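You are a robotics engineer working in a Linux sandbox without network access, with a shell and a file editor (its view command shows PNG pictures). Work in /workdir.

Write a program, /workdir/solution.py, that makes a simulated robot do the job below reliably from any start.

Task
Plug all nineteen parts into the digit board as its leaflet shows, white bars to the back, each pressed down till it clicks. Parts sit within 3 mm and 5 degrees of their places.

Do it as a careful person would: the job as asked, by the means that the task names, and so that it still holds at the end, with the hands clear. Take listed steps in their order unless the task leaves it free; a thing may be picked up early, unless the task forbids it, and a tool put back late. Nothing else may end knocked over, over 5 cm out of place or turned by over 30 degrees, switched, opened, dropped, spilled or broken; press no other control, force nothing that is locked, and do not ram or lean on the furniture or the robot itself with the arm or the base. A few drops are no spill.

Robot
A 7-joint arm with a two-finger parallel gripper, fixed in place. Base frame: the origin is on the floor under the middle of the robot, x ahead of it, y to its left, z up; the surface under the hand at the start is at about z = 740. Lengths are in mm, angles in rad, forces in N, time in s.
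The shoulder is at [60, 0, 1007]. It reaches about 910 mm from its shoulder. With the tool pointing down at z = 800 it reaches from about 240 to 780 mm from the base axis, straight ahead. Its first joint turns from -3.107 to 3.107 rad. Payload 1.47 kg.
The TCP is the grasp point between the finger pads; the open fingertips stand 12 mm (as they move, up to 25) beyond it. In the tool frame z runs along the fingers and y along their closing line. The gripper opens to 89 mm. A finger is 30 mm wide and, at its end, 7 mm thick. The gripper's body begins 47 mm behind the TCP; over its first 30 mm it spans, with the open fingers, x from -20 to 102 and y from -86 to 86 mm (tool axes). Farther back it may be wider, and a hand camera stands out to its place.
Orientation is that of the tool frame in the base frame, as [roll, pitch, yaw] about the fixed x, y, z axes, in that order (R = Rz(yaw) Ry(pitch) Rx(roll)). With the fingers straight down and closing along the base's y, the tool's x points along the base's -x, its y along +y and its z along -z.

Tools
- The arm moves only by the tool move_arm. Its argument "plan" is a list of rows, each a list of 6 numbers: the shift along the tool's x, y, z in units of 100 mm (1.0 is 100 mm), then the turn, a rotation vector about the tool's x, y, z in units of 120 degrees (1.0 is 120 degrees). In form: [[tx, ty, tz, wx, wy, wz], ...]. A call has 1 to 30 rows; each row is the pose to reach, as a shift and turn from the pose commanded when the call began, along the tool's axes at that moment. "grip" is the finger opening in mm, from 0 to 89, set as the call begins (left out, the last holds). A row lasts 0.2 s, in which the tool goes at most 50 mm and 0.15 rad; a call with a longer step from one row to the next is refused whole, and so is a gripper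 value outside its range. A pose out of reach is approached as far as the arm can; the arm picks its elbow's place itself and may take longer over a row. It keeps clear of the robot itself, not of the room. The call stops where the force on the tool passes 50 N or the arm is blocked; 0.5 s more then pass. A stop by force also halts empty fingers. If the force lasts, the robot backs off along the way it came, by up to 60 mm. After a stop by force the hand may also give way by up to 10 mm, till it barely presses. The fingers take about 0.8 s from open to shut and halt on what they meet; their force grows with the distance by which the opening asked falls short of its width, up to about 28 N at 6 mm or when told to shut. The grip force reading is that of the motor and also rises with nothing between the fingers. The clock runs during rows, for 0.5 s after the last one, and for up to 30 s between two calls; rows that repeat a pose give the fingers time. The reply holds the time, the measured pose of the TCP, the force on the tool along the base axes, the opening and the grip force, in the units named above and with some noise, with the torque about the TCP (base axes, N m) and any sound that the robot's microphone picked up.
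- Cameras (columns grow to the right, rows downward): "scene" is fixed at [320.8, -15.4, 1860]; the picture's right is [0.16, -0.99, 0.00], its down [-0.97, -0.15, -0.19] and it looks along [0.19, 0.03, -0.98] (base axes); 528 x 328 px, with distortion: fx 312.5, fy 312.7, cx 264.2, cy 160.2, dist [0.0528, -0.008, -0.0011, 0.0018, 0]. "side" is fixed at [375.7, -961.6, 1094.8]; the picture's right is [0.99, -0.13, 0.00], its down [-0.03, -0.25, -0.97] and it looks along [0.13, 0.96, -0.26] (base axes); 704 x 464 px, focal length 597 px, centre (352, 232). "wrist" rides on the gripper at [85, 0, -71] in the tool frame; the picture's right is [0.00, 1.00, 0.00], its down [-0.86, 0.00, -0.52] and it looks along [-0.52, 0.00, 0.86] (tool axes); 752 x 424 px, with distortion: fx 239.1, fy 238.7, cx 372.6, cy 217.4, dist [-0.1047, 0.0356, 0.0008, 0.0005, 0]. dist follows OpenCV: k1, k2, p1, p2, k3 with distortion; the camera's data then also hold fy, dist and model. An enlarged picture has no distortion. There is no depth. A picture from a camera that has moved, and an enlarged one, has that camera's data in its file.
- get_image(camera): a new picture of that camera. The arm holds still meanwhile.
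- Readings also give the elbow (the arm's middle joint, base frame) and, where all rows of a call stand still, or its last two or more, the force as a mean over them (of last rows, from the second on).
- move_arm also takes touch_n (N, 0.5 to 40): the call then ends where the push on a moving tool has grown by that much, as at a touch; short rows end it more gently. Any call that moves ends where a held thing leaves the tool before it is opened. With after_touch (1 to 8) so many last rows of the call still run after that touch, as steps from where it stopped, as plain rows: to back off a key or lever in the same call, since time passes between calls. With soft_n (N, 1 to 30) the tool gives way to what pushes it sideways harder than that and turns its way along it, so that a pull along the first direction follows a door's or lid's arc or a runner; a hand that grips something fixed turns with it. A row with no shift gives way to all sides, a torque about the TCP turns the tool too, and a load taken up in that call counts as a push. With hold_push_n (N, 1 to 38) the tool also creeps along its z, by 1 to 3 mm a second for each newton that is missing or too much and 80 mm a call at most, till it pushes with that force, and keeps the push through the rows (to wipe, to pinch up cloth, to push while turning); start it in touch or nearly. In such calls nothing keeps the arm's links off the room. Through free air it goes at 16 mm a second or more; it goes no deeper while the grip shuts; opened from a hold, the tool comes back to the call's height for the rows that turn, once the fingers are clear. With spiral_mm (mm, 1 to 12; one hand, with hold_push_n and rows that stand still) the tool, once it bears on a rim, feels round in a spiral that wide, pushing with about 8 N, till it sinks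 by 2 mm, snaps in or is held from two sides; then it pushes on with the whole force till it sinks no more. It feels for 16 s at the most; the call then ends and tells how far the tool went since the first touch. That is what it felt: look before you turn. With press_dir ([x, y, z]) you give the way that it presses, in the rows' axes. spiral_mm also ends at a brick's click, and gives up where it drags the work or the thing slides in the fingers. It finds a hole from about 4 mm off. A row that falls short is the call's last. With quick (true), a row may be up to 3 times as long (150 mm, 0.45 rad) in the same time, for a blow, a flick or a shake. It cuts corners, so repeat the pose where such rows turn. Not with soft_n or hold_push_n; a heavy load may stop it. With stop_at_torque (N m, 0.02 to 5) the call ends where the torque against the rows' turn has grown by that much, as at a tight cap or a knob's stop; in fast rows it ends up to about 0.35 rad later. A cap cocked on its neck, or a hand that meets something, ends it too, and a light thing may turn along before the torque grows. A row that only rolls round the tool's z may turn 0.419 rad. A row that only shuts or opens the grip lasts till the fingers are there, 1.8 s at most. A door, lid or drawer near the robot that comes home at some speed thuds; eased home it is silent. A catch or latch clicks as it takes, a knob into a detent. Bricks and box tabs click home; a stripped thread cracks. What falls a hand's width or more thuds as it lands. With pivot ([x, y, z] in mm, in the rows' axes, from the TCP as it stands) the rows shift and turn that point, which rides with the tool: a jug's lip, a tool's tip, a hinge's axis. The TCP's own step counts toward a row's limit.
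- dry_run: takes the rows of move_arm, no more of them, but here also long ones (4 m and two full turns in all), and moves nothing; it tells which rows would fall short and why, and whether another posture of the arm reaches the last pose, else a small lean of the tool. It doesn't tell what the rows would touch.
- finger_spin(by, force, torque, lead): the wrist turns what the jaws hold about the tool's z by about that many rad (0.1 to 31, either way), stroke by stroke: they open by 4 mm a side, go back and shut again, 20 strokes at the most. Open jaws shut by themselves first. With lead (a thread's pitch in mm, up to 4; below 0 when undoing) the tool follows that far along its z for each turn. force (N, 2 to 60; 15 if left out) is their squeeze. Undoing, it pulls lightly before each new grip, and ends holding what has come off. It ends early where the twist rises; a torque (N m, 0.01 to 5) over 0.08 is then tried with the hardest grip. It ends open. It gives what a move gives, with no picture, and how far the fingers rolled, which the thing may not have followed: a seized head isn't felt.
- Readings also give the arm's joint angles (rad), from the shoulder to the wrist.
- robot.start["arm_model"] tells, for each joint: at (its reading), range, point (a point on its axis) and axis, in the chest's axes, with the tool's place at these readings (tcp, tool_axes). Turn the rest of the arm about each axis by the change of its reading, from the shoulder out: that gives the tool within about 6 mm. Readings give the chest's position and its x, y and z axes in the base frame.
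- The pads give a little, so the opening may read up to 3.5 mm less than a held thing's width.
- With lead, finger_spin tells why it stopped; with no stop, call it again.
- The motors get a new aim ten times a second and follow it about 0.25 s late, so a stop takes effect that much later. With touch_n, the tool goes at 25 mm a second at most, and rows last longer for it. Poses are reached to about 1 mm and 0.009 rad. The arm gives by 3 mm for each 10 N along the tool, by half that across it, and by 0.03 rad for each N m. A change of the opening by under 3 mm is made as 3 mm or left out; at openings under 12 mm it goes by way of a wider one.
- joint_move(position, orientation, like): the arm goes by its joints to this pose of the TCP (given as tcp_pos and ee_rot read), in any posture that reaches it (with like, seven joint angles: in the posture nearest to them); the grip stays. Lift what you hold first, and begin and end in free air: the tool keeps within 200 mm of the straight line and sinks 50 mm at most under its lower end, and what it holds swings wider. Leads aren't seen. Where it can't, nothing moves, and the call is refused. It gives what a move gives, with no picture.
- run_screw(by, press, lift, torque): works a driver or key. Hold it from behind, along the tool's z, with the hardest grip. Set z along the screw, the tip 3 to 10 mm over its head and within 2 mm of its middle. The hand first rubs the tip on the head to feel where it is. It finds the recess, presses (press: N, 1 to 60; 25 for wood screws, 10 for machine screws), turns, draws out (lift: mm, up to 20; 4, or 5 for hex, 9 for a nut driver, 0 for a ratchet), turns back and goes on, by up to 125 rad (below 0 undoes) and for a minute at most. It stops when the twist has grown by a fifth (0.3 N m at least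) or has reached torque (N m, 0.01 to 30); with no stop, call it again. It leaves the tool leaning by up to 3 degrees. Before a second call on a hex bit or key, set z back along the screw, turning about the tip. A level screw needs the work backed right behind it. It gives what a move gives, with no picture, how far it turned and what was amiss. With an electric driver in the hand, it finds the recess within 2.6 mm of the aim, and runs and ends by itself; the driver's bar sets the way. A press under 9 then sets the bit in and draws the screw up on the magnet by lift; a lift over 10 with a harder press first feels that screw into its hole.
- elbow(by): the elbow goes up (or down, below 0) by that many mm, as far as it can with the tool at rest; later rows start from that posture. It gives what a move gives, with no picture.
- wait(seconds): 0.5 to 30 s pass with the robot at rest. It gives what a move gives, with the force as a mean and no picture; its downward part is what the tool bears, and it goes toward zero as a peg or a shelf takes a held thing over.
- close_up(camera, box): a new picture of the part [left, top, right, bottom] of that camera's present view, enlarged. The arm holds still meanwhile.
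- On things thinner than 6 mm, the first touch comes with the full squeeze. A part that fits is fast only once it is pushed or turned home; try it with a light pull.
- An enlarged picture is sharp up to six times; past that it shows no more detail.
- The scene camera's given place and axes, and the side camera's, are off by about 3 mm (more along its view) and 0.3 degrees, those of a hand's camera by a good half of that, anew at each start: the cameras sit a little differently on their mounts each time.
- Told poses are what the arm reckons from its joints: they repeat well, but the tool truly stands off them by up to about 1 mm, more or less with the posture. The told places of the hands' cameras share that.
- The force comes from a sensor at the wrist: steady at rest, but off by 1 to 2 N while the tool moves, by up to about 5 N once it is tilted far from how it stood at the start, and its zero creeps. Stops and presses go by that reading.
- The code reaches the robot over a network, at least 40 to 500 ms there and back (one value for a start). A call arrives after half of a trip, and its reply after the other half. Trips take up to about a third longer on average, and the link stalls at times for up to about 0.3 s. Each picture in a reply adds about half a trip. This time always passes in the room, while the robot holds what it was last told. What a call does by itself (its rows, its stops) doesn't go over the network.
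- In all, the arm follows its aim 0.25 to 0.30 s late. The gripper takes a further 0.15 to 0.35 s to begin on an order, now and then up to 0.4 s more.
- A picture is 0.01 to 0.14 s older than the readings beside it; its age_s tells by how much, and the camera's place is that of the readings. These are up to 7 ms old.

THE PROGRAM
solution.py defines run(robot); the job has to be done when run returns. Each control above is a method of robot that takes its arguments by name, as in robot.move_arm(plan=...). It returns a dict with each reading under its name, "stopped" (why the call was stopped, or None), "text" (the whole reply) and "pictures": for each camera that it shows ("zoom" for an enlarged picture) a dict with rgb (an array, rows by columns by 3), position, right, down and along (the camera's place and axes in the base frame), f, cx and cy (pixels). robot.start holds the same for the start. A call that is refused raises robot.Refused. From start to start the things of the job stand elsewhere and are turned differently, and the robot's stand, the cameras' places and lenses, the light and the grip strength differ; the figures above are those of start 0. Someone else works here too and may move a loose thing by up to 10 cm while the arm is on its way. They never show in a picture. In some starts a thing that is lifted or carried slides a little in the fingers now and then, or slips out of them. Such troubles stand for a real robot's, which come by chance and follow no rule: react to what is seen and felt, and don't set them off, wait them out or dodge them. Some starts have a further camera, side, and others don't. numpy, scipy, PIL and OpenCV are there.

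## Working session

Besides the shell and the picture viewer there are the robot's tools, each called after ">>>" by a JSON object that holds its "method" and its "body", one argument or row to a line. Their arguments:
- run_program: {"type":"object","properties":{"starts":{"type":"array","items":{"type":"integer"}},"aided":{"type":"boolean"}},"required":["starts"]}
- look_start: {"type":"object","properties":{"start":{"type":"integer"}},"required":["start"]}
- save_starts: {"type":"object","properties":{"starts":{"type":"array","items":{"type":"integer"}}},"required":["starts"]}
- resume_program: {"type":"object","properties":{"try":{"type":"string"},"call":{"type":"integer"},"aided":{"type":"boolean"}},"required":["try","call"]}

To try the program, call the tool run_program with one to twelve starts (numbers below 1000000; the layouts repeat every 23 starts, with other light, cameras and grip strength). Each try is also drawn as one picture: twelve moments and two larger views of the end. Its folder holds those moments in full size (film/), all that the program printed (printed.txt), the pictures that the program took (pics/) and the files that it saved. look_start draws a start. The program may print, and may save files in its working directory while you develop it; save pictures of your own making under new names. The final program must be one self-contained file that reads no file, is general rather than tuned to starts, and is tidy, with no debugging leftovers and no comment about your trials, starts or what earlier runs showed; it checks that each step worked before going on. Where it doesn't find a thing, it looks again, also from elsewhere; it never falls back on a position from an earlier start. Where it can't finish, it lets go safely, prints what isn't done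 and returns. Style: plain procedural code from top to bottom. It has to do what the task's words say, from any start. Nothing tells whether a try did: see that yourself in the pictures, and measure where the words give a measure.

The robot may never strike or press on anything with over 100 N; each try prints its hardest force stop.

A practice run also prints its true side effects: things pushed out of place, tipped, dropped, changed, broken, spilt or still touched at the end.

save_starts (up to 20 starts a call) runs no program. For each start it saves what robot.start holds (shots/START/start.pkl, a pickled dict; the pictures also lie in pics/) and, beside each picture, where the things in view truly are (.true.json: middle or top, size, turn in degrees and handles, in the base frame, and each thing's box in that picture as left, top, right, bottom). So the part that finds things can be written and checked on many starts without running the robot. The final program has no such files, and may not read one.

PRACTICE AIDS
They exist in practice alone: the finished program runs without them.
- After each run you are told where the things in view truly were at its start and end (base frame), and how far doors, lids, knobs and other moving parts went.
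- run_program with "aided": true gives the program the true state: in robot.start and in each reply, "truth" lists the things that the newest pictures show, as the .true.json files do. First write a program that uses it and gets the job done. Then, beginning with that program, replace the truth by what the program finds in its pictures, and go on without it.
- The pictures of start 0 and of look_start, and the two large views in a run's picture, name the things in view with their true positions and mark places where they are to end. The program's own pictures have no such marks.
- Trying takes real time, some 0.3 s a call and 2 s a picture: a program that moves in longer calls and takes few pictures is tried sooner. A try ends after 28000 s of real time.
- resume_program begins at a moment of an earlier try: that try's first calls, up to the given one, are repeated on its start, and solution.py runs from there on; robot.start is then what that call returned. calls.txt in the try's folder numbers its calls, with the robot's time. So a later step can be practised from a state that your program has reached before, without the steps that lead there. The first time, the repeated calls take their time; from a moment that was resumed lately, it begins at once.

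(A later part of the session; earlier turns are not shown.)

```bash
cd /workdir; wc -l src/*.py; ls; ls dev; cat dev/build.sh; cat dev/extra.py; diff -r src dev/src_023b
```

```text
  246 src/10_head.py
  151 src/20_pictures.py
  282 src/30_fit.py
  271 src/40_arm.py
   94 src/50_board.py
  129 src/55_survey.py
  240 src/60_plan.py
  282 src/70_work.py
 1695 total
dev
pics
runs
shots
solution.py
src
start0
a1.py
a2.py
a3.py
a4.py
a5.py
a6.py
a7.py
a8.py
b1.py
b2.py
b3.py
b5.py
base.py
build.sh
c1.py
c2.py
c3.py
c4.py
c5.py
c6.py
c7.py
data.py
debug.py
e1.py
e2.py
e3.py
e4.py
e5.py
ed.py
extra.py
g1.py
g2.py
h1.py
h2.py
h3.py
h4.py
h5.py
h6.py
h7.py
h8.py
h9.py
k1.py
k2.py
lib.py
log.py
mont.py
p1.py
p2.py
p3.py
p4.py
p5.py
p6.py
p7.py
r1.py
src_018
src_022
src_023
src_023b
t.py
truth.py
v1.py
v2.py
v3.py
v4.py
v5.py
v6.py
x1.py
x2.py
#!/bin/sh
cd /workdir
if [ "$1" = clean ]; then cat src/*.py > solution.py; else cat src/*.py dev/debug.py $1 > solution.py; fi
python3 -m py_compile solution.py && rm -rf __pycache__
_BUDGET['pics']=330
diff -r src/30_fit.py dev/src_023b/30_fit.py
18c18
<     """Points inside the body's rounded edges, with the normals of the two faces that meet there; the links are rounder."""
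---
>     """Points along the body's rounded edges, with the normals of the two faces that meet there."""
20c20
<     rows, bevel = [], BEVEL + 0.27 * (kind in ("black", "red"))
---
>     rows = []
23c23
<         corner = np.where(one + two > 0, high - bevel, low + bevel)
---
>         corner = np.where(one + two > 0, high - BEVEL, low + BEVEL)
201c201
<     if abs(part.frame[2, :3]).max() > np.cos(np.radians(14)):
---
>     if abs(part.frame[2, :3]).max() > np.cos(np.radians(5)):
203,204c203
<         may_lean = distance_to(carry(part.frame, part_skin(kind)), fixed_boxes()[1:] + others).min() < 3
<         if flat.quality > part.quality - (0.06 if may_lean else 0.3):
---
>         if flat.quality > part.quality - 0.06:
```

```bash
cd /workdir; cat src/10_head.py src/20_pictures.py
```

```text
"""Plug the nineteen parts into the digit board in the leaflet's order.

Lengths are in mm. A pose is a 4 x 4 matrix, and a box is a pose with a low and a high corner.
A part's frame has its origin in the middle of the body's underside, z away from the pins and y along
the pair of pins; plugged in, it has the axes of the board, whose x points to the back and whose y
points to the left.
"""
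from functools import lru_cache
from itertools import product
from types import SimpleNamespace

import cv2
import numpy as np
from scipy import ndimage
from scipy.linalg import block_diag
from scipy.optimize import least_squares
from scipy.spatial import cKDTree
from scipy.spatial.transform import Rotation

# The kit: body size, pins, and the box of what sits on top (middle x, length, width, height).
PAIR = [(0, -9.5), (0, 9.5)]
KINDS = {
    "display": ((62, 44, 19), [(22, -14), (22, 14), (-22, 0)], (-4, 46, 32, 8)),
    "decoder": ((58, 42, 20), [(20, -12), (20, 12), (-8, -12), (-20, 12)], (-2, 22, 11, 7)),
    "beige": ((14, 32, 20), PAIR, (0, 5, 16, 4)),
    "green": ((18, 32, 20), PAIR, (0, 11, 11, 6)),
    "blue": ((14, 32, 20), PAIR, (0, 5, 16, 4)),
    "black": ((12, 30, 22), PAIR, (0, 2, 19, 0.3)),
    "red": ((12, 30, 22), PAIR, (0, 2, 19, 0.3)),
    "rack": ((262, 118, 20), [], (0, 0, 0, 0)),
}
PIN_LENGTH, PIN_RADIUS, BEVEL = 14.0, 2.0, 1.2
SIDES = ((1, 0, 0), (0, 1, 0))

# The leaflet's steps: which part goes where on the board. Columns are filled from the back.
PLACES = (
    [("display", 0, -118), ("decoder", 0, 22)]
    + [("beige", x, -46) for x in range(84, -85, -28)]
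    + [("green", x, 84) for x in range(63, -64, -42)]
    + [("blue", x, 138) for x in range(63, -64, -42)]
    + [("red", 72, 22), ("black", -72, 22)]
)
SOCKETS = np.array([(x + a, y + b, 0) for kind, x, y in PLACES for a, b in KINDS[kind][1]], float)
BOARD_LENGTH, BOARD_WIDTH, BOARD_HEIGHT = 224.0, 330.0, 24.0
TABLE_GUESS, FULL_STRETCH = 740.0, 646.0

# Heights over the table for the hand's lowest point: where swings begin and end, and on the way.
SWING_HEIGHT, PASSING_HEIGHT = 72.0, 58.0

# Grades of a part's fit to the pictures.
SURE, LIKELY, POSSIBLE = 2.05, 1.6, 1.0

UP, DOWN = np.array([0.0, 0.0, 1.0]), np.diag([1.0, -1.0, -1.0])

# What the program knows of the arm and the bench.
arm = SimpleNamespace()
bench = SimpleNamespace()
dice = np.random.default_rng(1)


class Setback(Exception):
    """A step didn't work; the caller makes the hand safe and tries again."""


class Refusal(Setback):
    """The robot wouldn't begin a move."""


# ---------------------------------------------------------------- geometry

def turn(axis, degrees):
    return Rotation.from_euler(axis, degrees, degrees=True).as_matrix()


def pose(rotation=np.eye(3), position=(0, 0, 0)):
    """One pose, or a stack of them where the arguments are stacks."""
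    rotation, position = np.asarray(rotation, float), np.asarray(position, float)
    result = np.zeros(np.broadcast_shapes(rotation.shape[:-2], position.shape[:-1]) + (4, 4))
    result[..., :3, :3], result[..., :3, 3], result[..., 3, 3] = rotation, position, 1
    return result


def squared_up(axes):
    """The rotation whose columns are closest to three axes given with rounding errors."""
    return Rotation.from_matrix(np.transpose(axes)).as_matrix()


def shifted(frame, by):
    return pose(position=by) @ frame


def carry(frame, points):
    """Points given in a frame, expressed in that frame's parent."""
    points = np.asarray(points, float)
    origin = frame[..., None, :3, 3] if frame.ndim > 2 and points.ndim > 1 else frame[..., :3, 3]
    return points @ np.swapaxes(frame[..., :3, :3], -1, -2) + origin


def nudged(frame, step, about=(0, 0, 0)):
    """The frame shifted by step[:3] and turned by step[3:] round a point, all in its own axes."""
    step = np.asarray(step, float)
    rotation = Rotation.from_rotvec(step[..., 3:].reshape(-1, 3)).as_matrix().reshape(step.shape[:-1] + (3, 3))
    return frame @ pose(rotation, step[..., :3] + about - rotation @ np.asarray(about, float))


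def angle_between(a, b):
    trace = np.einsum("...ij,...ij->...", a[..., :3, :3], b[..., :3, :3])
    return np.degrees(np.arccos(np.clip((trace - 1) / 2, -1, 1)))


def length(vectors):
    return np.sqrt(np.einsum("...i,...i->...", vectors, vectors))


def unit(vectors):
    return vectors / (length(vectors)[..., None] + 1e-9)


def box(frame, low, high):
    return frame, np.minimum(low, high).astype(float), np.maximum(low, high).astype(float)


def box_faces(low, high, spacing, inset=False):
    """Points on the six faces of a box, with their normals and the area that each stands for."""
    low, high = np.array(low, float), np.array(high, float)
    counts = np.maximum(np.ceil((high - low) / spacing), 1).astype(int)
    cells = (high - low) / counts
    ticks = [a + (np.arange(n) + 0.5) * c if inset else np.linspace(a, b, n + 1)
             for a, b, n, c in zip(low, high, counts, cells)]
    rows = []
    for axis, side in product(range(3), (-1, 1)):
        lines = [[high[k] if side > 0 else low[k]] if k == axis else ticks[k] for k in range(3)]
        rows += [(*point, *(side * np.eye(3)[axis]), cells.prod() / cells[axis]) for point in product(*lines)]
    rows = np.array(rows)
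    return rows[:, :3], rows[:, 3:6], rows[:, 6]


def skin(boxes, spacing):
    """Points all over some boxes."""
    return np.unique(np.vstack([carry(frame, box_faces(low, high, spacing)[0]) for frame, low, high in boxes]), axis=0)


def distance_to(points, boxes, limit=30.0):
    """How far each point is from the nearest box, negative inside one, and no more than limit."""
    flat = points.reshape(-1, 3)
    result, (x, y, z) = np.full(len(flat), float(limit)), np.ascontiguousarray(flat.T)
    for frame, low, high in boxes:
        middle, half = carry(frame, (low + high) / 2), (high - low) / 2
        span = abs(frame[:3, :3]) @ half + limit
        near = np.flatnonzero((z < middle[2] + span[2]) & (abs(x - middle[0]) < span[0]) & (abs(y - middle[1]) < span[1]))
        if len(near):
            beyond = abs((flat[near] - middle) @ frame[:3, :3]) - half
            inside = np.minimum(np.maximum(np.maximum(beyond[:, 0], beyond[:, 1]), beyond[:, 2]), 0)
            result[near] = np.minimum(result[near], length(np.maximum(beyond, 0)) + inside)
    return result.reshape(points.shape[:-1])


def boxes_near(points, boxes, reach):
    return [solid for solid in boxes if distance_to(points, [solid], reach).min() < reach]


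def first_hit(eye, rays, boxes):
    """After how many times its own length each ray from the eye meets a box."""
    result = np.full(rays.shape[:-1], 1e4).ravel()
    for frame, low, high in boxes:
        start = frame[:3, :3].T @ (eye - frame[:3, 3])
        rate = 1 / (frame[:3, :3].T @ rays.reshape(-1, 3).T + 1e-9)
        a, b = (low - start)[:, None] * rate, (high - start)[:, None] * rate
        enter, leave = np.minimum(a, b).max(0), np.maximum(a, b).min(0)
        result = np.where((enter < leave) & (leave > 0), np.minimum(result, enter), result)
    return result.reshape(rays.shape[:-1])


def hidden(points, eye, boxes):
    return first_hit(eye, points - eye, boxes) < 1


# ---------------------------------------------------------------- the shapes of things

def is_large(kind):
    return len(KINDS[kind][1]) > 2


def body_middle(kind):
    return np.array([0, 0, KINDS[kind][0][2] / 2])


def part_boxes(kind, frame=np.eye(4)):
    """The body, what sits on top, and the pins."""
    (x, y, z), pins, (middle, top_x, top_y, top_z) = KINDS[kind]
    return [box(frame, (-x / 2, -y / 2, 0), (x / 2, y / 2, z)),
            box(frame, (middle - top_x / 2, -top_y / 2, z), (middle + top_x / 2, top_y / 2, z + top_z))] + [
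        box(frame, (a - PIN_RADIUS, b - PIN_RADIUS, -PIN_LENGTH), (a + PIN_RADIUS, b + PIN_RADIUS, 0)) for a, b in pins]


@lru_cache(None)
def part_skin(kind):
    return skin(part_boxes(kind), 7.0)


def finger_tip(width):
    """How far the fingertips stand beyond the TCP; they move on an arc."""
    return np.sqrt(55 ** 2 - (width / 2 - 9) ** 2) - 30


def finger_boxes(width, frame=np.eye(4)):
    half, tip = width / 2, finger_tip(width)
    return [box(frame, (-across, side * (half + inner), tip - back), (across, side * (half + outer), tip - front))
            for side in (-1, 1) for across, inner, outer, front, back in ((15, 0, 7, 0, 42), (9, 7, 13.5, 10.5, 42))]


def hand_boxes(width):
    """The hand behind the fingers: the linkage, the body, the plug box, the camera and its stalk."""
    half, tip, same = width / 2, finger_tip(width), np.eye(4)
    return [box(same, (-16, -half - 24, tip - 60), (16, half + 24, tip - 40)),
            box(same, (-16, -half - 44, -82), (16, half + 44, tip - 58)),
            box(same, (-27, -50, -100), (27, 50, -44)),
            box(same, (-40, -44, -280), (40, 44, -100)),
            box(same, (-56, -17, -120), (-30, 17, -81)),
            box(pose(turn("y", -31), (92, 0, -83)), (-15, -16, -14), (15, 16, 14)),
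            box(pose(turn("y", 45), (65, 0, -122)), (-9, -9, -42), (9, 9, 42))]


def over_board(point, margin):
    return bool((abs(carry(np.linalg.inv(bench.board), point)[:2]) - margin < (BOARD_LENGTH / 2, BOARD_WIDTH / 2)).all())


def new_part(kind, frame, quality, failures=()):
    """A loose part; its failures are the tool's poses with which it has been tried."""
    return SimpleNamespace(kind=kind, frame=frame, middle=carry(frame, body_middle(kind)), quality=quality, failures=list(failures))


def fixed_boxes(trim=0.0):
    """The table, the board with its feet, the racks, the leaflets (less a trim) and the parts that are plugged in."""
    x, y, board = BOARD_LENGTH / 2, BOARD_WIDTH / 2, bench.board
    return ([box(board, (-900, -900, -200), (900, 900, -BOARD_HEIGHT)), box(board, (-x, -y, -200), (x, y, 0))]
            + [box(board, (a * x, b * 125, -40), (a * (x + 20), b * 149, 4 - BOARD_HEIGHT)) for a, b in product((-1, 1), repeat=2)]
            + [part_boxes("rack", rack)[0] for rack in bench.racks]
            + [box(frame, low + trim, high - trim) for frame, low, high in bench.leaflets]
            + [solid for kind, frame in bench.plugged for solid in part_boxes(kind, frame)[:2]])


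def loose_boxes(but=None):
    """The clutter and the loose parts, except for shadows that might be the black link."""
    parts = [part for part in bench.parts if part is not but and (part.kind != "black" or part.quality > LIKELY)]
    return bench.clutter + [solid for part in parts for solid in part_boxes(part.kind, part.frame)]


# ---------------------------------------------------------------- pictures

def make_view(picture, hand=()):
    """A picture with the places of its camera and the tool, and the fingers that stand in it."""
    told = pose(squared_up([picture[key] for key in ("right", "down", "along")]), picture["position"])
    return SimpleNamespace(rgb=np.asarray(picture["rgb"], np.float32), told=told, frame=corrected(told), tool=arm.pose,
                           focal=picture["f"], centre=np.array([picture["cx"], picture["cy"]]),
                           maps={}, hand=list(hand), screens=[], grazing=0.0, rim=0.0)


def corrected(told):
    """A told pose of the hand's camera, put right by the calibration."""
    return shifted(told, -arm.camera_offset) @ arm.camera_error


def project(view, points):
    local = (points - view.frame[:3, 3]) @ view.frame[:3, :3]
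    return local[..., :2] * (view.focal / np.maximum(local[..., 2:], 1)) + view.centre


def rays_through(view, pixels):
    flat = (np.asarray(pixels, float) - view.centre) / view.focal
    return np.concatenate([flat, np.ones_like(flat[..., :1])], -1) @ view.frame[:3, :3].T


def on_level(view, pixels, height):
    """Where the rays through these pixels meet a level plane."""
    rays = rays_through(view, pixels)
    return view.frame[:3, 3] + rays * ((height - view.frame[2, 3]) / rays[..., 2:])


def pixel_grid(view, stride):
    return np.stack(np.meshgrid(*(np.arange(0, size, stride) for size in view.rgb.shape[1::-1])), -1)


def in_picture(view, pixels, margin=1):
    (rows, columns), u, v = view.rgb.shape[:2], pixels[..., 0], pixels[..., 1]
    return (u >= margin) & (v >= margin) & (u < columns - margin) & (v < rows - margin)


def sample(image, pixels):
    """The image's values at any array of places, interpolated."""
    count = pixels.size // 2
    grid = np.zeros((count // 256 + 1, 256, 2), np.float32)
    grid.reshape(-1, 2)[:count] = np.clip(pixels.reshape(-1, 2), -9, 9999)
    values = cv2.remap(image, grid, None, cv2.INTER_LINEAR, borderMode=cv2.BORDER_REPLICATE)
    return values.reshape((-1,) + image.shape[2:])[:count].reshape(pixels.shape[:-1] + image.shape[2:])


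def showing(views, point, margin=14.0):
    """The views that have a point and so many mm round it in the picture, the nearest first."""
    ranges = [length(view.frame[:3, 3] - point) for view in views]
    return [views[k] for k in np.argsort(ranges) if in_picture(views[k], project(views[k], point), margin * views[k].focal / ranges[k])]


def facing(views, point, solids, claimed=(), size=55.0, most=4, margin=14.0):
    """The nearest views that show a point, each with the solids that may hide its surroundings and their depth.

    What the claimed boxes explain in a picture counts as hidden too.
    """
    chosen = showing(views, point, margin)[:most]
    for view in chosen:
        eye, grid = view.frame[:3, 3], pixel_grid(view, 2)
        line = np.linspace(point, eye, 16)[:-2]
        view.screens = boxes_near(line, [*solids, *claimed, *view.hand], size)
        near = length(grid - project(view, point)) < size * view.focal / length(eye - point)
        view.depth = np.full(near.shape, 1e4, np.float32)
        rays = rays_through(view, grid[near])
        free = first_hit(eye, rays, boxes_near(point, claimed, 2 * size)) == 1e4
        view.depth[near] = first_hit(eye, rays, view.screens) * free
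    return chosen


def log_colour(view):
    """The logarithm of each channel, relative to the board's white."""
    if "log" not in view.maps:
        view.maps["log"] = np.log(cv2.GaussianBlur(view.rgb, (0, 0), 0.9) / bench.white + 0.03).astype(np.float32)
    return view.maps["log"]


def table_light(view):
    """How bright the table is in this picture, or would be; paper is about twice as bright."""
    grid = pixel_grid(view, 12)
    paper = first_hit(view.frame[:3, 3], rays_through(view, grid), fixed_boxes()[1:2] + bench.leaflets) < 1e4
    return np.percentile(sample(log_colour(view), grid)[..., 1] - 0.55 * paper, 60)


def pixels_for(view, size):
    """About how many pixels so many mm on the table take up."""
    return int(size * view.focal / max(view.frame[2, 3] - bench.table, 150)) | 1


def near_brass(view, size):
    """How much the most brass-like pixel within a circle of so many mm looks like brass."""
    if size not in view.maps:
        disc = cv2.getStructuringElement(cv2.MORPH_ELLIPSE, (pixels_for(view, size),) * 2)
        view.maps[size] = cv2.dilate(colour_map(view, "brass"), disc)
    return view.maps[size]


def darkness(view, light):
    """How much darker each pixel is than its surroundings, beyond the shade at the foot of the board and the racks."""
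    eye, rays = view.frame[:3, 3], rays_through(view, pixel_grid(view, 2))
    walls = fixed_boxes()[1:2] + [part_boxes("rack", rack)[0] for rack in bench.racks]
    met = eye + rays * first_hit(eye, rays, fixed_boxes()[:1] + walls)[..., None]
    shade = sum(0.7 * np.exp(-np.maximum(distance_to(met, [wall], 40), 0) / 10) for wall in walls) * (met[..., 2] < bench.table + 19)
    lit = np.minimum(light + cv2.resize(shade.astype(np.float32), light.shape[::-1]), 0.1)
    around = np.maximum(ndimage.grey_closing(cv2.blur(lit, (5, 5)), pixels_for(view, 55)), -0.45)
    return around - lit + 0.4 * near_brass(view, 13) + near_brass(view, 3)


def colour_map(view, name):
    """From 0 to 1, how much each pixel looks like the named material."""
    if name not in view.maps:
        r, g, b = cv2.split(log_colour(view))
        red, warm, light = r - g, g - b, np.maximum(np.maximum(r, g), b) - table_light(view)
        rust, tint = red - warm / 2, np.hypot(red, warm)
        margins = {
            "display": lambda: [(rust - 0.27) / 0.1, (warm - 0.25 * red) / 0.1],
            "decoder": lambda: [(warm - 0.55) / 0.15, (-0.1 - rust) / 0.06],
            "beige": lambda: [(warm - 0.15) / 0.06, (0.028 - rust) / 0.04, (rust + 0.12) / 0.06, (light + 1.3) / 0.3],
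            "green": lambda: [(-0.22 - red) / 0.15, (warm - 0.08) / 0.1],
            "blue": lambda: [(-0.22 - warm) / 0.12, (0.6 * red - warm) / 0.1],
            "red": lambda: [(red - 0.45) / 0.2, (0.25 * red - warm) / 0.1],
            "black": lambda: [(darkness(view, light) - 0.36) / 0.25, (np.clip(-light - 0.45, 0.3, 0.55) + near_brass(view, 3) - tint) / 0.1],
            "brass": lambda: [(g - ndimage.grey_opening(g, pixels_for(view, 6)) - 0.35) / 0.15, (warm - 0.28) / 0.1, (0.1 - rust) / 0.1],
            "rack": lambda: [(warm - 0.2) / 0.06, (rust - 0.025) / 0.04, (0.27 - rust) / 0.1],
            "bar": lambda: [(0.25 - tint) / 0.1, (light + 0.7) / 0.2],
            "paper": lambda: [(light - 0.2) / 0.2, (0.2 - tint) / 0.1],
            "thing": lambda: [np.maximum(tint - 0.25, np.minimum(light - 0.25, g - ndimage.grey_opening(g, 55) - 0.3)) / 0.1],
        }[name]()
        view.maps[name] = np.clip(0.5 + np.min(margins, 0), 0, 1).astype(np.float32)
    return view.maps[name]


def vote(views, points, names, solids, claimed=()):
    """For each material, the mean over the views in which a point is in sight, and how many those are."""
    sums, counts = np.zeros((len(names),) + points.shape[:-1]), np.zeros(points.shape[:-1])
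    for view in views:
        eye, pixels, rays = view.frame[:3, 3], project(view, points), rays_through(view, pixel_grid(view, 3))
        depth = first_hit(eye, rays, solids + view.hand) * (first_hit(eye, rays, claimed) == 1e4)
        seen = in_picture(view, pixels, 2)
        columns, rows = np.round(pixels[seen] / 3).astype(int).T
        seen[seen] = (points[seen] - eye) @ view.frame[:3, 2] < depth[rows, columns]
        counts += seen
        for total, name in zip(sums, names):
            shown = colour_map(view, name) * (1 + near_brass(view, 13) if name == "black" else 1)
            total[seen] += sample(shown, pixels[seen])
    return sums / np.maximum(counts, 1), counts
```

```bash
cd /workdir; cat src/30_fit.py
```

```text
# ---------------------------------------------------------------- the pose of a part

@lru_cache(None)
def face_samples(kind):
    """Points on the body where it shows its own colour, with normals and shares of a typical view's area."""
    (_, low, high), (_, top_low, top_high) = part_boxes(kind)[:2]
    points, normals, areas = box_faces(low, high, max(4.0, (high - low).max() / 12), inset=True)
    bare = ~((points >= top_low - 0.5) & (points <= top_high + 0.5)).all(1)
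    if is_large(kind):
        bare &= (normals[:, 2] < 1) | (points[:, 0] < high[0] - 8)
    return points[bare], normals[bare], 4 * areas[bare] / areas.sum()


@lru_cache(None)
def edge_samples(kind):
    """Points inside the body's rounded edges, with the normals of the two faces that meet there; the links are rounder."""
    _, low, high = part_boxes(kind)[0]
    rows, bevel = [], BEVEL + 0.27 * (kind in ("black", "red"))
    for along, first, second in product(range(3), (-1, 1), (-1, 1)):
        one, two = first * np.eye(3)[(along + 1) % 3], second * np.eye(3)[(along + 2) % 3]
        corner = np.where(one + two > 0, high - bevel, low + bevel)
        for corner[along] in np.arange(low[along] + 2, high[along] - 1.9, max(1.5, (high - low).max() / 40)):
            rows.append((*corner, *one, *two))
    return np.hsplit(np.array(rows), 3)


def coverage(kind, poses, views):
    """For each pose, how much of the body is seen in its own colour, and how much in another.

    The black link looks like any shadow, so its brass strip counts extra.
    """
    points, normals, areas = face_samples(kind)
    points, facets = np.vstack([points.T, np.ones(len(points))]).astype(np.float32), (normals.T * areas).astype(np.float32)
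    right, wrong = np.zeros((2, len(poses)))
    for view in views:
        local = (np.linalg.inv(view.frame) @ poses)[:, :3]
        sight = np.einsum("nij,ni->nj", local[:, :, :3], -unit(local @ np.append(body_middle(kind), 1)))
        weights = np.maximum(sight.astype(np.float32) @ facets, 0)
        lens = np.array([[view.focal, 0, view.centre[0]], [0, view.focal, view.centre[1]], [0, 0, 1]])
        u, v, depth = (np.swapaxes(lens @ local, 0, 1).astype(np.float32).reshape(-1, 4) @ points).reshape(3, len(poses), -1)
        u, v = u / depth, v / depth
        seen = depth < cv2.remap(view.depth, u / 2, v / 2, cv2.INTER_NEAREST)
        colour = cv2.remap(colour_map(view, kind), u, v, cv2.INTER_LINEAR) * seen
        right += (weights * colour).sum(1)
        wrong += (weights * (np.float32(0.9) * seen + np.float32(0.1) - colour)).sum(1)
        if kind == "black":
            strip = project(view, carry(poses, [(0, y, KINDS[kind][0][2]) for y in range(-9, 10, 3)]))
            right += np.clip(sight[:, 2], 0, 0.4) * sum(sample(near_brass(view, size), strip).mean(1) for size in (2, 6))
    return right / len(views), wrong / len(views)


def best_covers(kind, poses, views, spread, keep=20, rounds=8):
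    """Improves the most promising poses by ever smaller random steps; the best come first."""
    poses = poses[np.argsort(np.subtract(*coverage(kind, poses, views)))[-keep:]]
    for scale in np.geomspace(1, 0.25, rounds):
        steps = dice.normal(size=(len(poses), 12, 6)) * spread * scale
        steps[:, 0] = 0
        tries = nudged(poses[:, None], steps, body_middle(kind))
        scores = np.subtract(*coverage(kind, tries.reshape(-1, 4, 4), views)).reshape(len(poses), -1)
        poses = tries[np.arange(len(poses)), scores.argmax(1)]
    return poses[np.argsort(-scores.max(1))]


def outline(kind, frame, view):
    """Points on the body's visible edges: place, direction across the edge, and whether on the silhouette."""
    corners, one, two = edge_samples(kind)
    eye = view.frame[:3, 3]
    sight = unit(carry(np.linalg.inv(frame), eye) - corners)
    a, b = (one * sight).sum(1, keepdims=True), (two * sight).sum(1, keepdims=True)
    outer, inner = a * b <= 0, np.minimum(a, b) > 0.06
    across = unit(np.where(outer, abs(b) * one + abs(a) * two, b * one - a * two))
    points = corners + np.where(outer, (BEVEL - view.rim) * across, BEVEL * unit(one + two))
    grazed = ((a > 0) & (a < view.grazing)) | ((b > 0) & (b < view.grazing))
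    placed, (_, low, high) = carry(frame, points), part_boxes(kind)[1]
    seen = ((outer | inner) & ~grazed)[:, 0] & in_picture(view, project(view, placed), 4)
    seen &= ~hidden(placed, eye, view.screens + [box(frame, low + (-1, -1, 0.5), high + (1, 1, 0.5))])
    return points[seen], across[seen], outer[seen, 0]


def profiles(kind, frame, view, reach):
    """Across each outline point, at offsets up to reach mm: the picture's slope, and how well the colours suit an edge."""
    points, across, outer = outline(kind, frame, view)
    pixels = project(view, carry(frame, points))
    per_mm = (project(view, carry(frame, points + 0.1 * across)) - pixels) * 10
    scale = view.focal / length(frame[:3, 3] - view.frame[:3, 3])
    step = max(0.1, 0.5 / scale)
    wide = int(round(max(0.7, 2 / scale) / step))
    offsets = np.arange(-int(reach / step) - wide - 1, int(reach / step) + wide + 2) * step
    lines = pixels[:, None] + per_mm[:, None] * offsets[:, None]
    colours, inside = np.exp(sample(log_colour(view), lines) / 2), sample(colour_map(view, kind), lines)
    slope = length(colours[:, wide + 1:1 - wide] - colours[:, wide - 1:-1 - wide]) / (step * scale)
    before, after = inside[:, :-2 * wide], inside[:, 2 * wide:]
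    suits = np.where(outer[:, None], (before + 0.1) * (1.2 - after), np.minimum(before, after) + 0.1)
    return points, across, outer, offsets[wide:-wide], slope, np.minimum(suits, 1)


def refine(kind, frame, views, slack=(5, 5, 5, 0.3, 0.3, 0.3), reaches=(2.5, 2.0, 1.5, 1.0, 0.8)):
    """Moves the pose till the outline lies on the pictures' edges.

    slack tells how far it may be off: along and about each of its axes, or as a covariance matrix.
    """
    middle, moved = body_middle(kind), np.zeros(6)
    stiffness = np.linalg.inv(slack if np.ndim(slack) == 2 else np.diag(np.square(slack)))
    for reach in reaches:
        normal, pull = stiffness.copy(), -stiffness @ moved
        for view in views:
            points, across, outer, offsets, slope, suits = profiles(kind, frame, view, reach)
            index = np.arange(len(points))
            best = np.argmax((slope * suits * np.exp(-(offsets / reach) ** 2))[:, 1:-1], 1) + 1
            a, b, c = slope[index, best - 1], slope[index, best], slope[index, best + 1]
            found = offsets[best] + (offsets[1] - offsets[0]) * np.clip((a - c) / np.minimum(2 * (a - 2 * b + c), -1e-9), -1, 1)
            weights = np.clip(b * suits[index, best] / 0.03, 0, 1) ** 2 * np.where(outer, 1, 0.5)
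            weights = weights / (1 + (found / (0.4 * reach)) ** 2) ** 2 / 0.4 ** 2
            jacobian = np.hstack([across, np.cross(points - middle, across)])
            normal += jacobian.T * weights @ jacobian
            pull += jacobian.T @ (weights * found)
        step = np.linalg.solve(normal, pull)
        frame, moved = nudged(frame, step, middle), moved + step
    return frame


def edge_support(kind, frame, views):
    """What share of the outline lies on crisp edges, as opposed to plain surfaces and soft shadows."""
    hits, count = 0.0, 10.0
    for view in views:
        pixel = length(frame[:3, 3] - view.frame[:3, 3]) / view.focal
        tolerance = max(0.4, pixel)
        _, _, outer, offsets, slope, suits = profiles(kind, frame, view, tolerance + 3 * pixel)
        peak = ((slope - 1.5 * np.minimum(slope[:, :1], slope[:, -1:])) * np.sqrt(suits))[:, abs(offsets) <= tolerance].max(1)
        crisp = np.clip(peak / 0.008, 0, 1) * (abs(offsets[(slope * suits).argmax(1)]) < tolerance + pixel)
        weights = np.where(outer, 1, 0.5)
        hits, count = hits + weights @ crisp, count + weights.sum()
    return hits / count


def marks_seen(kind, frame, views):
    """From -1 to 1, how well the pins, and the white bar, resistor or button, show where this pose has them."""
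    (size_x, _, size_z), pins, top = KINDS[kind]
    shafts = carry(frame, [(x, y, -z) for x, y in pins for z in (3, 5, 7, 9, 11)])
    if is_large(kind):
        crown = carry(frame, [(size_x / 2 - 5, y, size_z + 0.1) for y in range(-14, 15, 2)])
    else:
        crown = carry(frame, [(0, y, size_z + top[3] + 0.1) for y in range(-4, 5, 2)])
    total, count = 0.0, 2.0
    for view in views:
        eye, screens = view.frame[:3, 3], view.screens + part_boxes(kind, frame)[:1 + is_large(kind)]
        across = np.cross(unit(shafts - eye), frame[:3, 2])
        lines = project(view, shafts[:, None] + unit(across)[:, None] * np.array([-3.6, -1.4, -0.7, 0, 0.7, 1.4, 3.6])[:, None])
        light = sample(log_colour(view), lines).mean(-1)
        left, right = light[:, 1:-1] - light[:, :1], light[:, 1:-1] - light[:, -1:]
        ridge = np.maximum(np.minimum(left, right), 0.6 * np.minimum(-left, -right)).max(1)
        weights = length(across) * (in_picture(view, lines[:, 3]) & ~hidden(shafts, eye, screens))
        total, count = total + weights @ (np.clip(ridge / 0.1, 0, 2) - 1), count + weights.sum()
        pixels = project(view, crown)
        marked = colour_map(view, "bar") if is_large(kind) else near_brass(view, 2) if kind == "black" else 1 - colour_map(view, kind)
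        shown = sample(marked, pixels)
        weights = (kind != "red") * (in_picture(view, pixels) & ~hidden(crown, eye, screens)) * max(unit(eye - crown[0]) @ frame[:3, 2], 0)
        total, count = total + weights @ (2 * shown - 1), count + weights.sum()
    return total / count


def agreement(kind, frame, views):
    """What share of a part's visible body has its colour at this pose, and how much of it is visible."""
    right, wrong = np.ravel(coverage(kind, frame[None], views))
    return right / (right + wrong + 0.02), right + wrong


def graded(kind, frame, views, others):
    """A part at this pose, with a grade for how well it suits the pictures and rests on what is there."""
    ground = boxes_near(frame[:3, 3], fixed_boxes(), 70)
    surface = carry(frame, part_skin(kind))
    solid = surface[part_skin(kind)[:, 2] >= 0] if frame[2, 2] > 0.85 else surface
    sunk, afloat = -distance_to(solid, ground).min(), distance_to(surface, ground + others).min()
    fill, support, marks = agreement(kind, frame, views)[0], edge_support(kind, frame, views), marks_seen(kind, frame, views)
    quality = fill + support + 0.4 * marks - 0.08 * max(sunk - 2, afloat - 2, 0)
    return new_part(kind, frame, quality)


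def laid_flat(kind, frame, views):
    """The nearest pose with a face level, resting on the table or the board if it is about to."""
    axis = np.sign(frame[2, :3]) * (abs(frame[2, :3]) == abs(frame[2, :3]).max())
    frame = nudged(frame, np.r_[0, 0, 0, np.cross(axis, frame[2, :3])], body_middle(kind))
    gap = min(bench.table + np.array([0, BOARD_HEIGHT]) - carry(frame, part_skin(kind))[:, 2].min(), key=abs)
    rests = abs(gap) < 2.5
    slack = np.r_[np.where(rests * axis, 0.01, 2), np.where(axis, 0.05, 1e-4)]
    return refine(kind, shifted(frame, rests * gap * UP), views, slack, (1.0, 0.8))


def judged(kind, frame, views, others):
    """The part that a rough pose leads to, once refined and turned the way that its marks show."""
    for _ in range(3):
        frame, before = refine(kind, frame, views, reaches=(2.5, 2.5, 2.0, 1.5)), frame
        if length(frame[:3, 3] - before[:3, 3]) + 0.3 * angle_between(frame, before) < 2:
            break
    twists = np.pi * (np.eye(4, 3, -1) if is_large(kind) else np.outer(np.arange(0, 4, 1 if kind == "green" else 2) / 2, (0, 1, 0)))
    flips = [refine(kind, flip, views, (2, 2, 2, 0.04, 0.04, 0.04), (1.5, 1.0, 0.8))
             for flip in nudged(frame, np.hstack([0 * twists, twists]), body_middle(kind))]
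    part = max((graded(kind, flip, views, others) for flip in flips), key=lambda part: part.quality)
    if abs(part.frame[2, :3]).max() > np.cos(np.radians(14)):
        flat = graded(kind, laid_flat(kind, part.frame, views), views, others)
        may_lean = distance_to(carry(part.frame, part_skin(kind)), fixed_boxes()[1:] + others).min() < 3
        if flat.quality > part.quality - (0.06 if may_lean else 0.3):
            return flat
    return part


def rough_poses(kind, seed, views):
    """Poses at which a part near a point covers its colour in the views: a flat one, then any others."""
    sight = unit(sum(unit(view.frame[:3, 3] - seed) for view in views))
    spread = np.repeat([4.0 if is_large(kind) else 2.0, 0.12], 3)

    def scattered(rotations):
        heights = dice.uniform(bench.table + 5, max(seed[2], bench.table + 22) + 8, len(rotations))
        middles = seed + np.outer((heights - seed[2]) / sight[2], sight) + dice.normal(size=(len(heights), 3)) * spread[:3]
        return pose(rotations, middles - rotations @ body_middle(kind))

    resting = np.eye(3) if is_large(kind) else turn("y", 90)
    flat = scattered(turn("z", np.arange(0.0, 360, 1)) @ resting)
    yield best_covers(kind, flat, views, spread * (1, 1, 1, *abs(resting[2])), keep=6)[0]
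    anyhow = best_covers(kind, scattered(Rotation.random(1000, random_state=dice).as_matrix()), views, spread, keep=36)
    distinct = []
    for frame in best_covers(kind, anyhow, views, spread / 2, keep=20):
        if all(abs(frame[:3, :3].T @ other[:3, :3]).trace() < 2.93 for other in distinct):
            distinct.append(frame)
            yield frame


def fit_part(kind, seed, views, others, guess=None):
    """The likeliest part near a point; the search ends early where the answer is clear either way."""
    options = [] if guess is None else [judged(kind, guess, views, others)]
    poses = rough_poses(kind, seed, views)
    for hopeless in (-9, -9, 0.6, 0.9, 1.0, 1.1, 1.1):
        best = max((part.quality for part in options), default=0)
        frame = next(poses, None) if hopeless < best < SURE else None
        if frame is None:
            break
        options.append(judged(kind, frame, views, others))
    return max(options, key=lambda part: part.quality)


def seeds_of(kind, points, share):
    """The middles of the lumps of a part's size in a grid of votes, the clearest first."""
    size = 13 if is_large(kind) else 4
    level = ndimage.uniform_filter(share, (size, size, 1))
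    level -= 0.5 * ndimage.uniform_filter(share, (size + 16, size + 16, 1)) + 0.01 * np.arange(share.shape[2])
    level += dice.uniform(0, 1e-4, level.shape)
    peaks = (level == ndimage.maximum_filter(level, (size + 1, size + 1, 11))) & (level > (0.12 if is_large(kind) else 0.25))
    return points[peaks][np.argsort(-level[peaks])][:8 + 2 * sum(kind == place[0] for place in PLACES)]


def find_parts(views, low, high, kinds, guesses, others):
    """The parts of these kinds that the views show between two corners, trying the guesses first.

    The others are known parts, which are not looked for.
    """
    parts, doubtful = [], []

    def claimed():
        known = bench.plugged + [(part.kind, part.frame) for part in others + parts]
        return [solid for kind, frame in known for solid in part_boxes(kind, frame)[:2]]

    def consider(kind, seed, guess=None):
        near = facing(views, seed, fixed_boxes(), claimed()) if distance_to(seed, claimed()) > 3 else []
        if len(near) > 1:
            part = fit_part(kind, seed, near, claimed(), guess)
            if part.quality > POSSIBLE and distance_to(part.middle, claimed()) > 3:
                (parts if part.quality > LIKELY else doubtful).append(part)

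    for old in guesses:
        consider(old.kind, old.middle, old.frame)
    axes = np.arange(low[0], high[0], 4.0), np.arange(low[1], high[1], 4.0), bench.table + np.array([7, 14, 22, 31, 42, 54])
    points = np.stack(np.meshgrid(*axes, indexing="ij"), -1)
    shares, counts = vote(views, points, kinds, fixed_boxes()[1:], claimed())
    for kind, share in zip(kinds, shares * (counts > 1)):
        for seed in seeds_of(kind, points, share):
            consider(kind, seed)
    for part in sorted(doubtful, key=lambda part: -part.quality):
        if distance_to(part.middle, claimed()) > 5:
            parts.append(part)
    return parts
```

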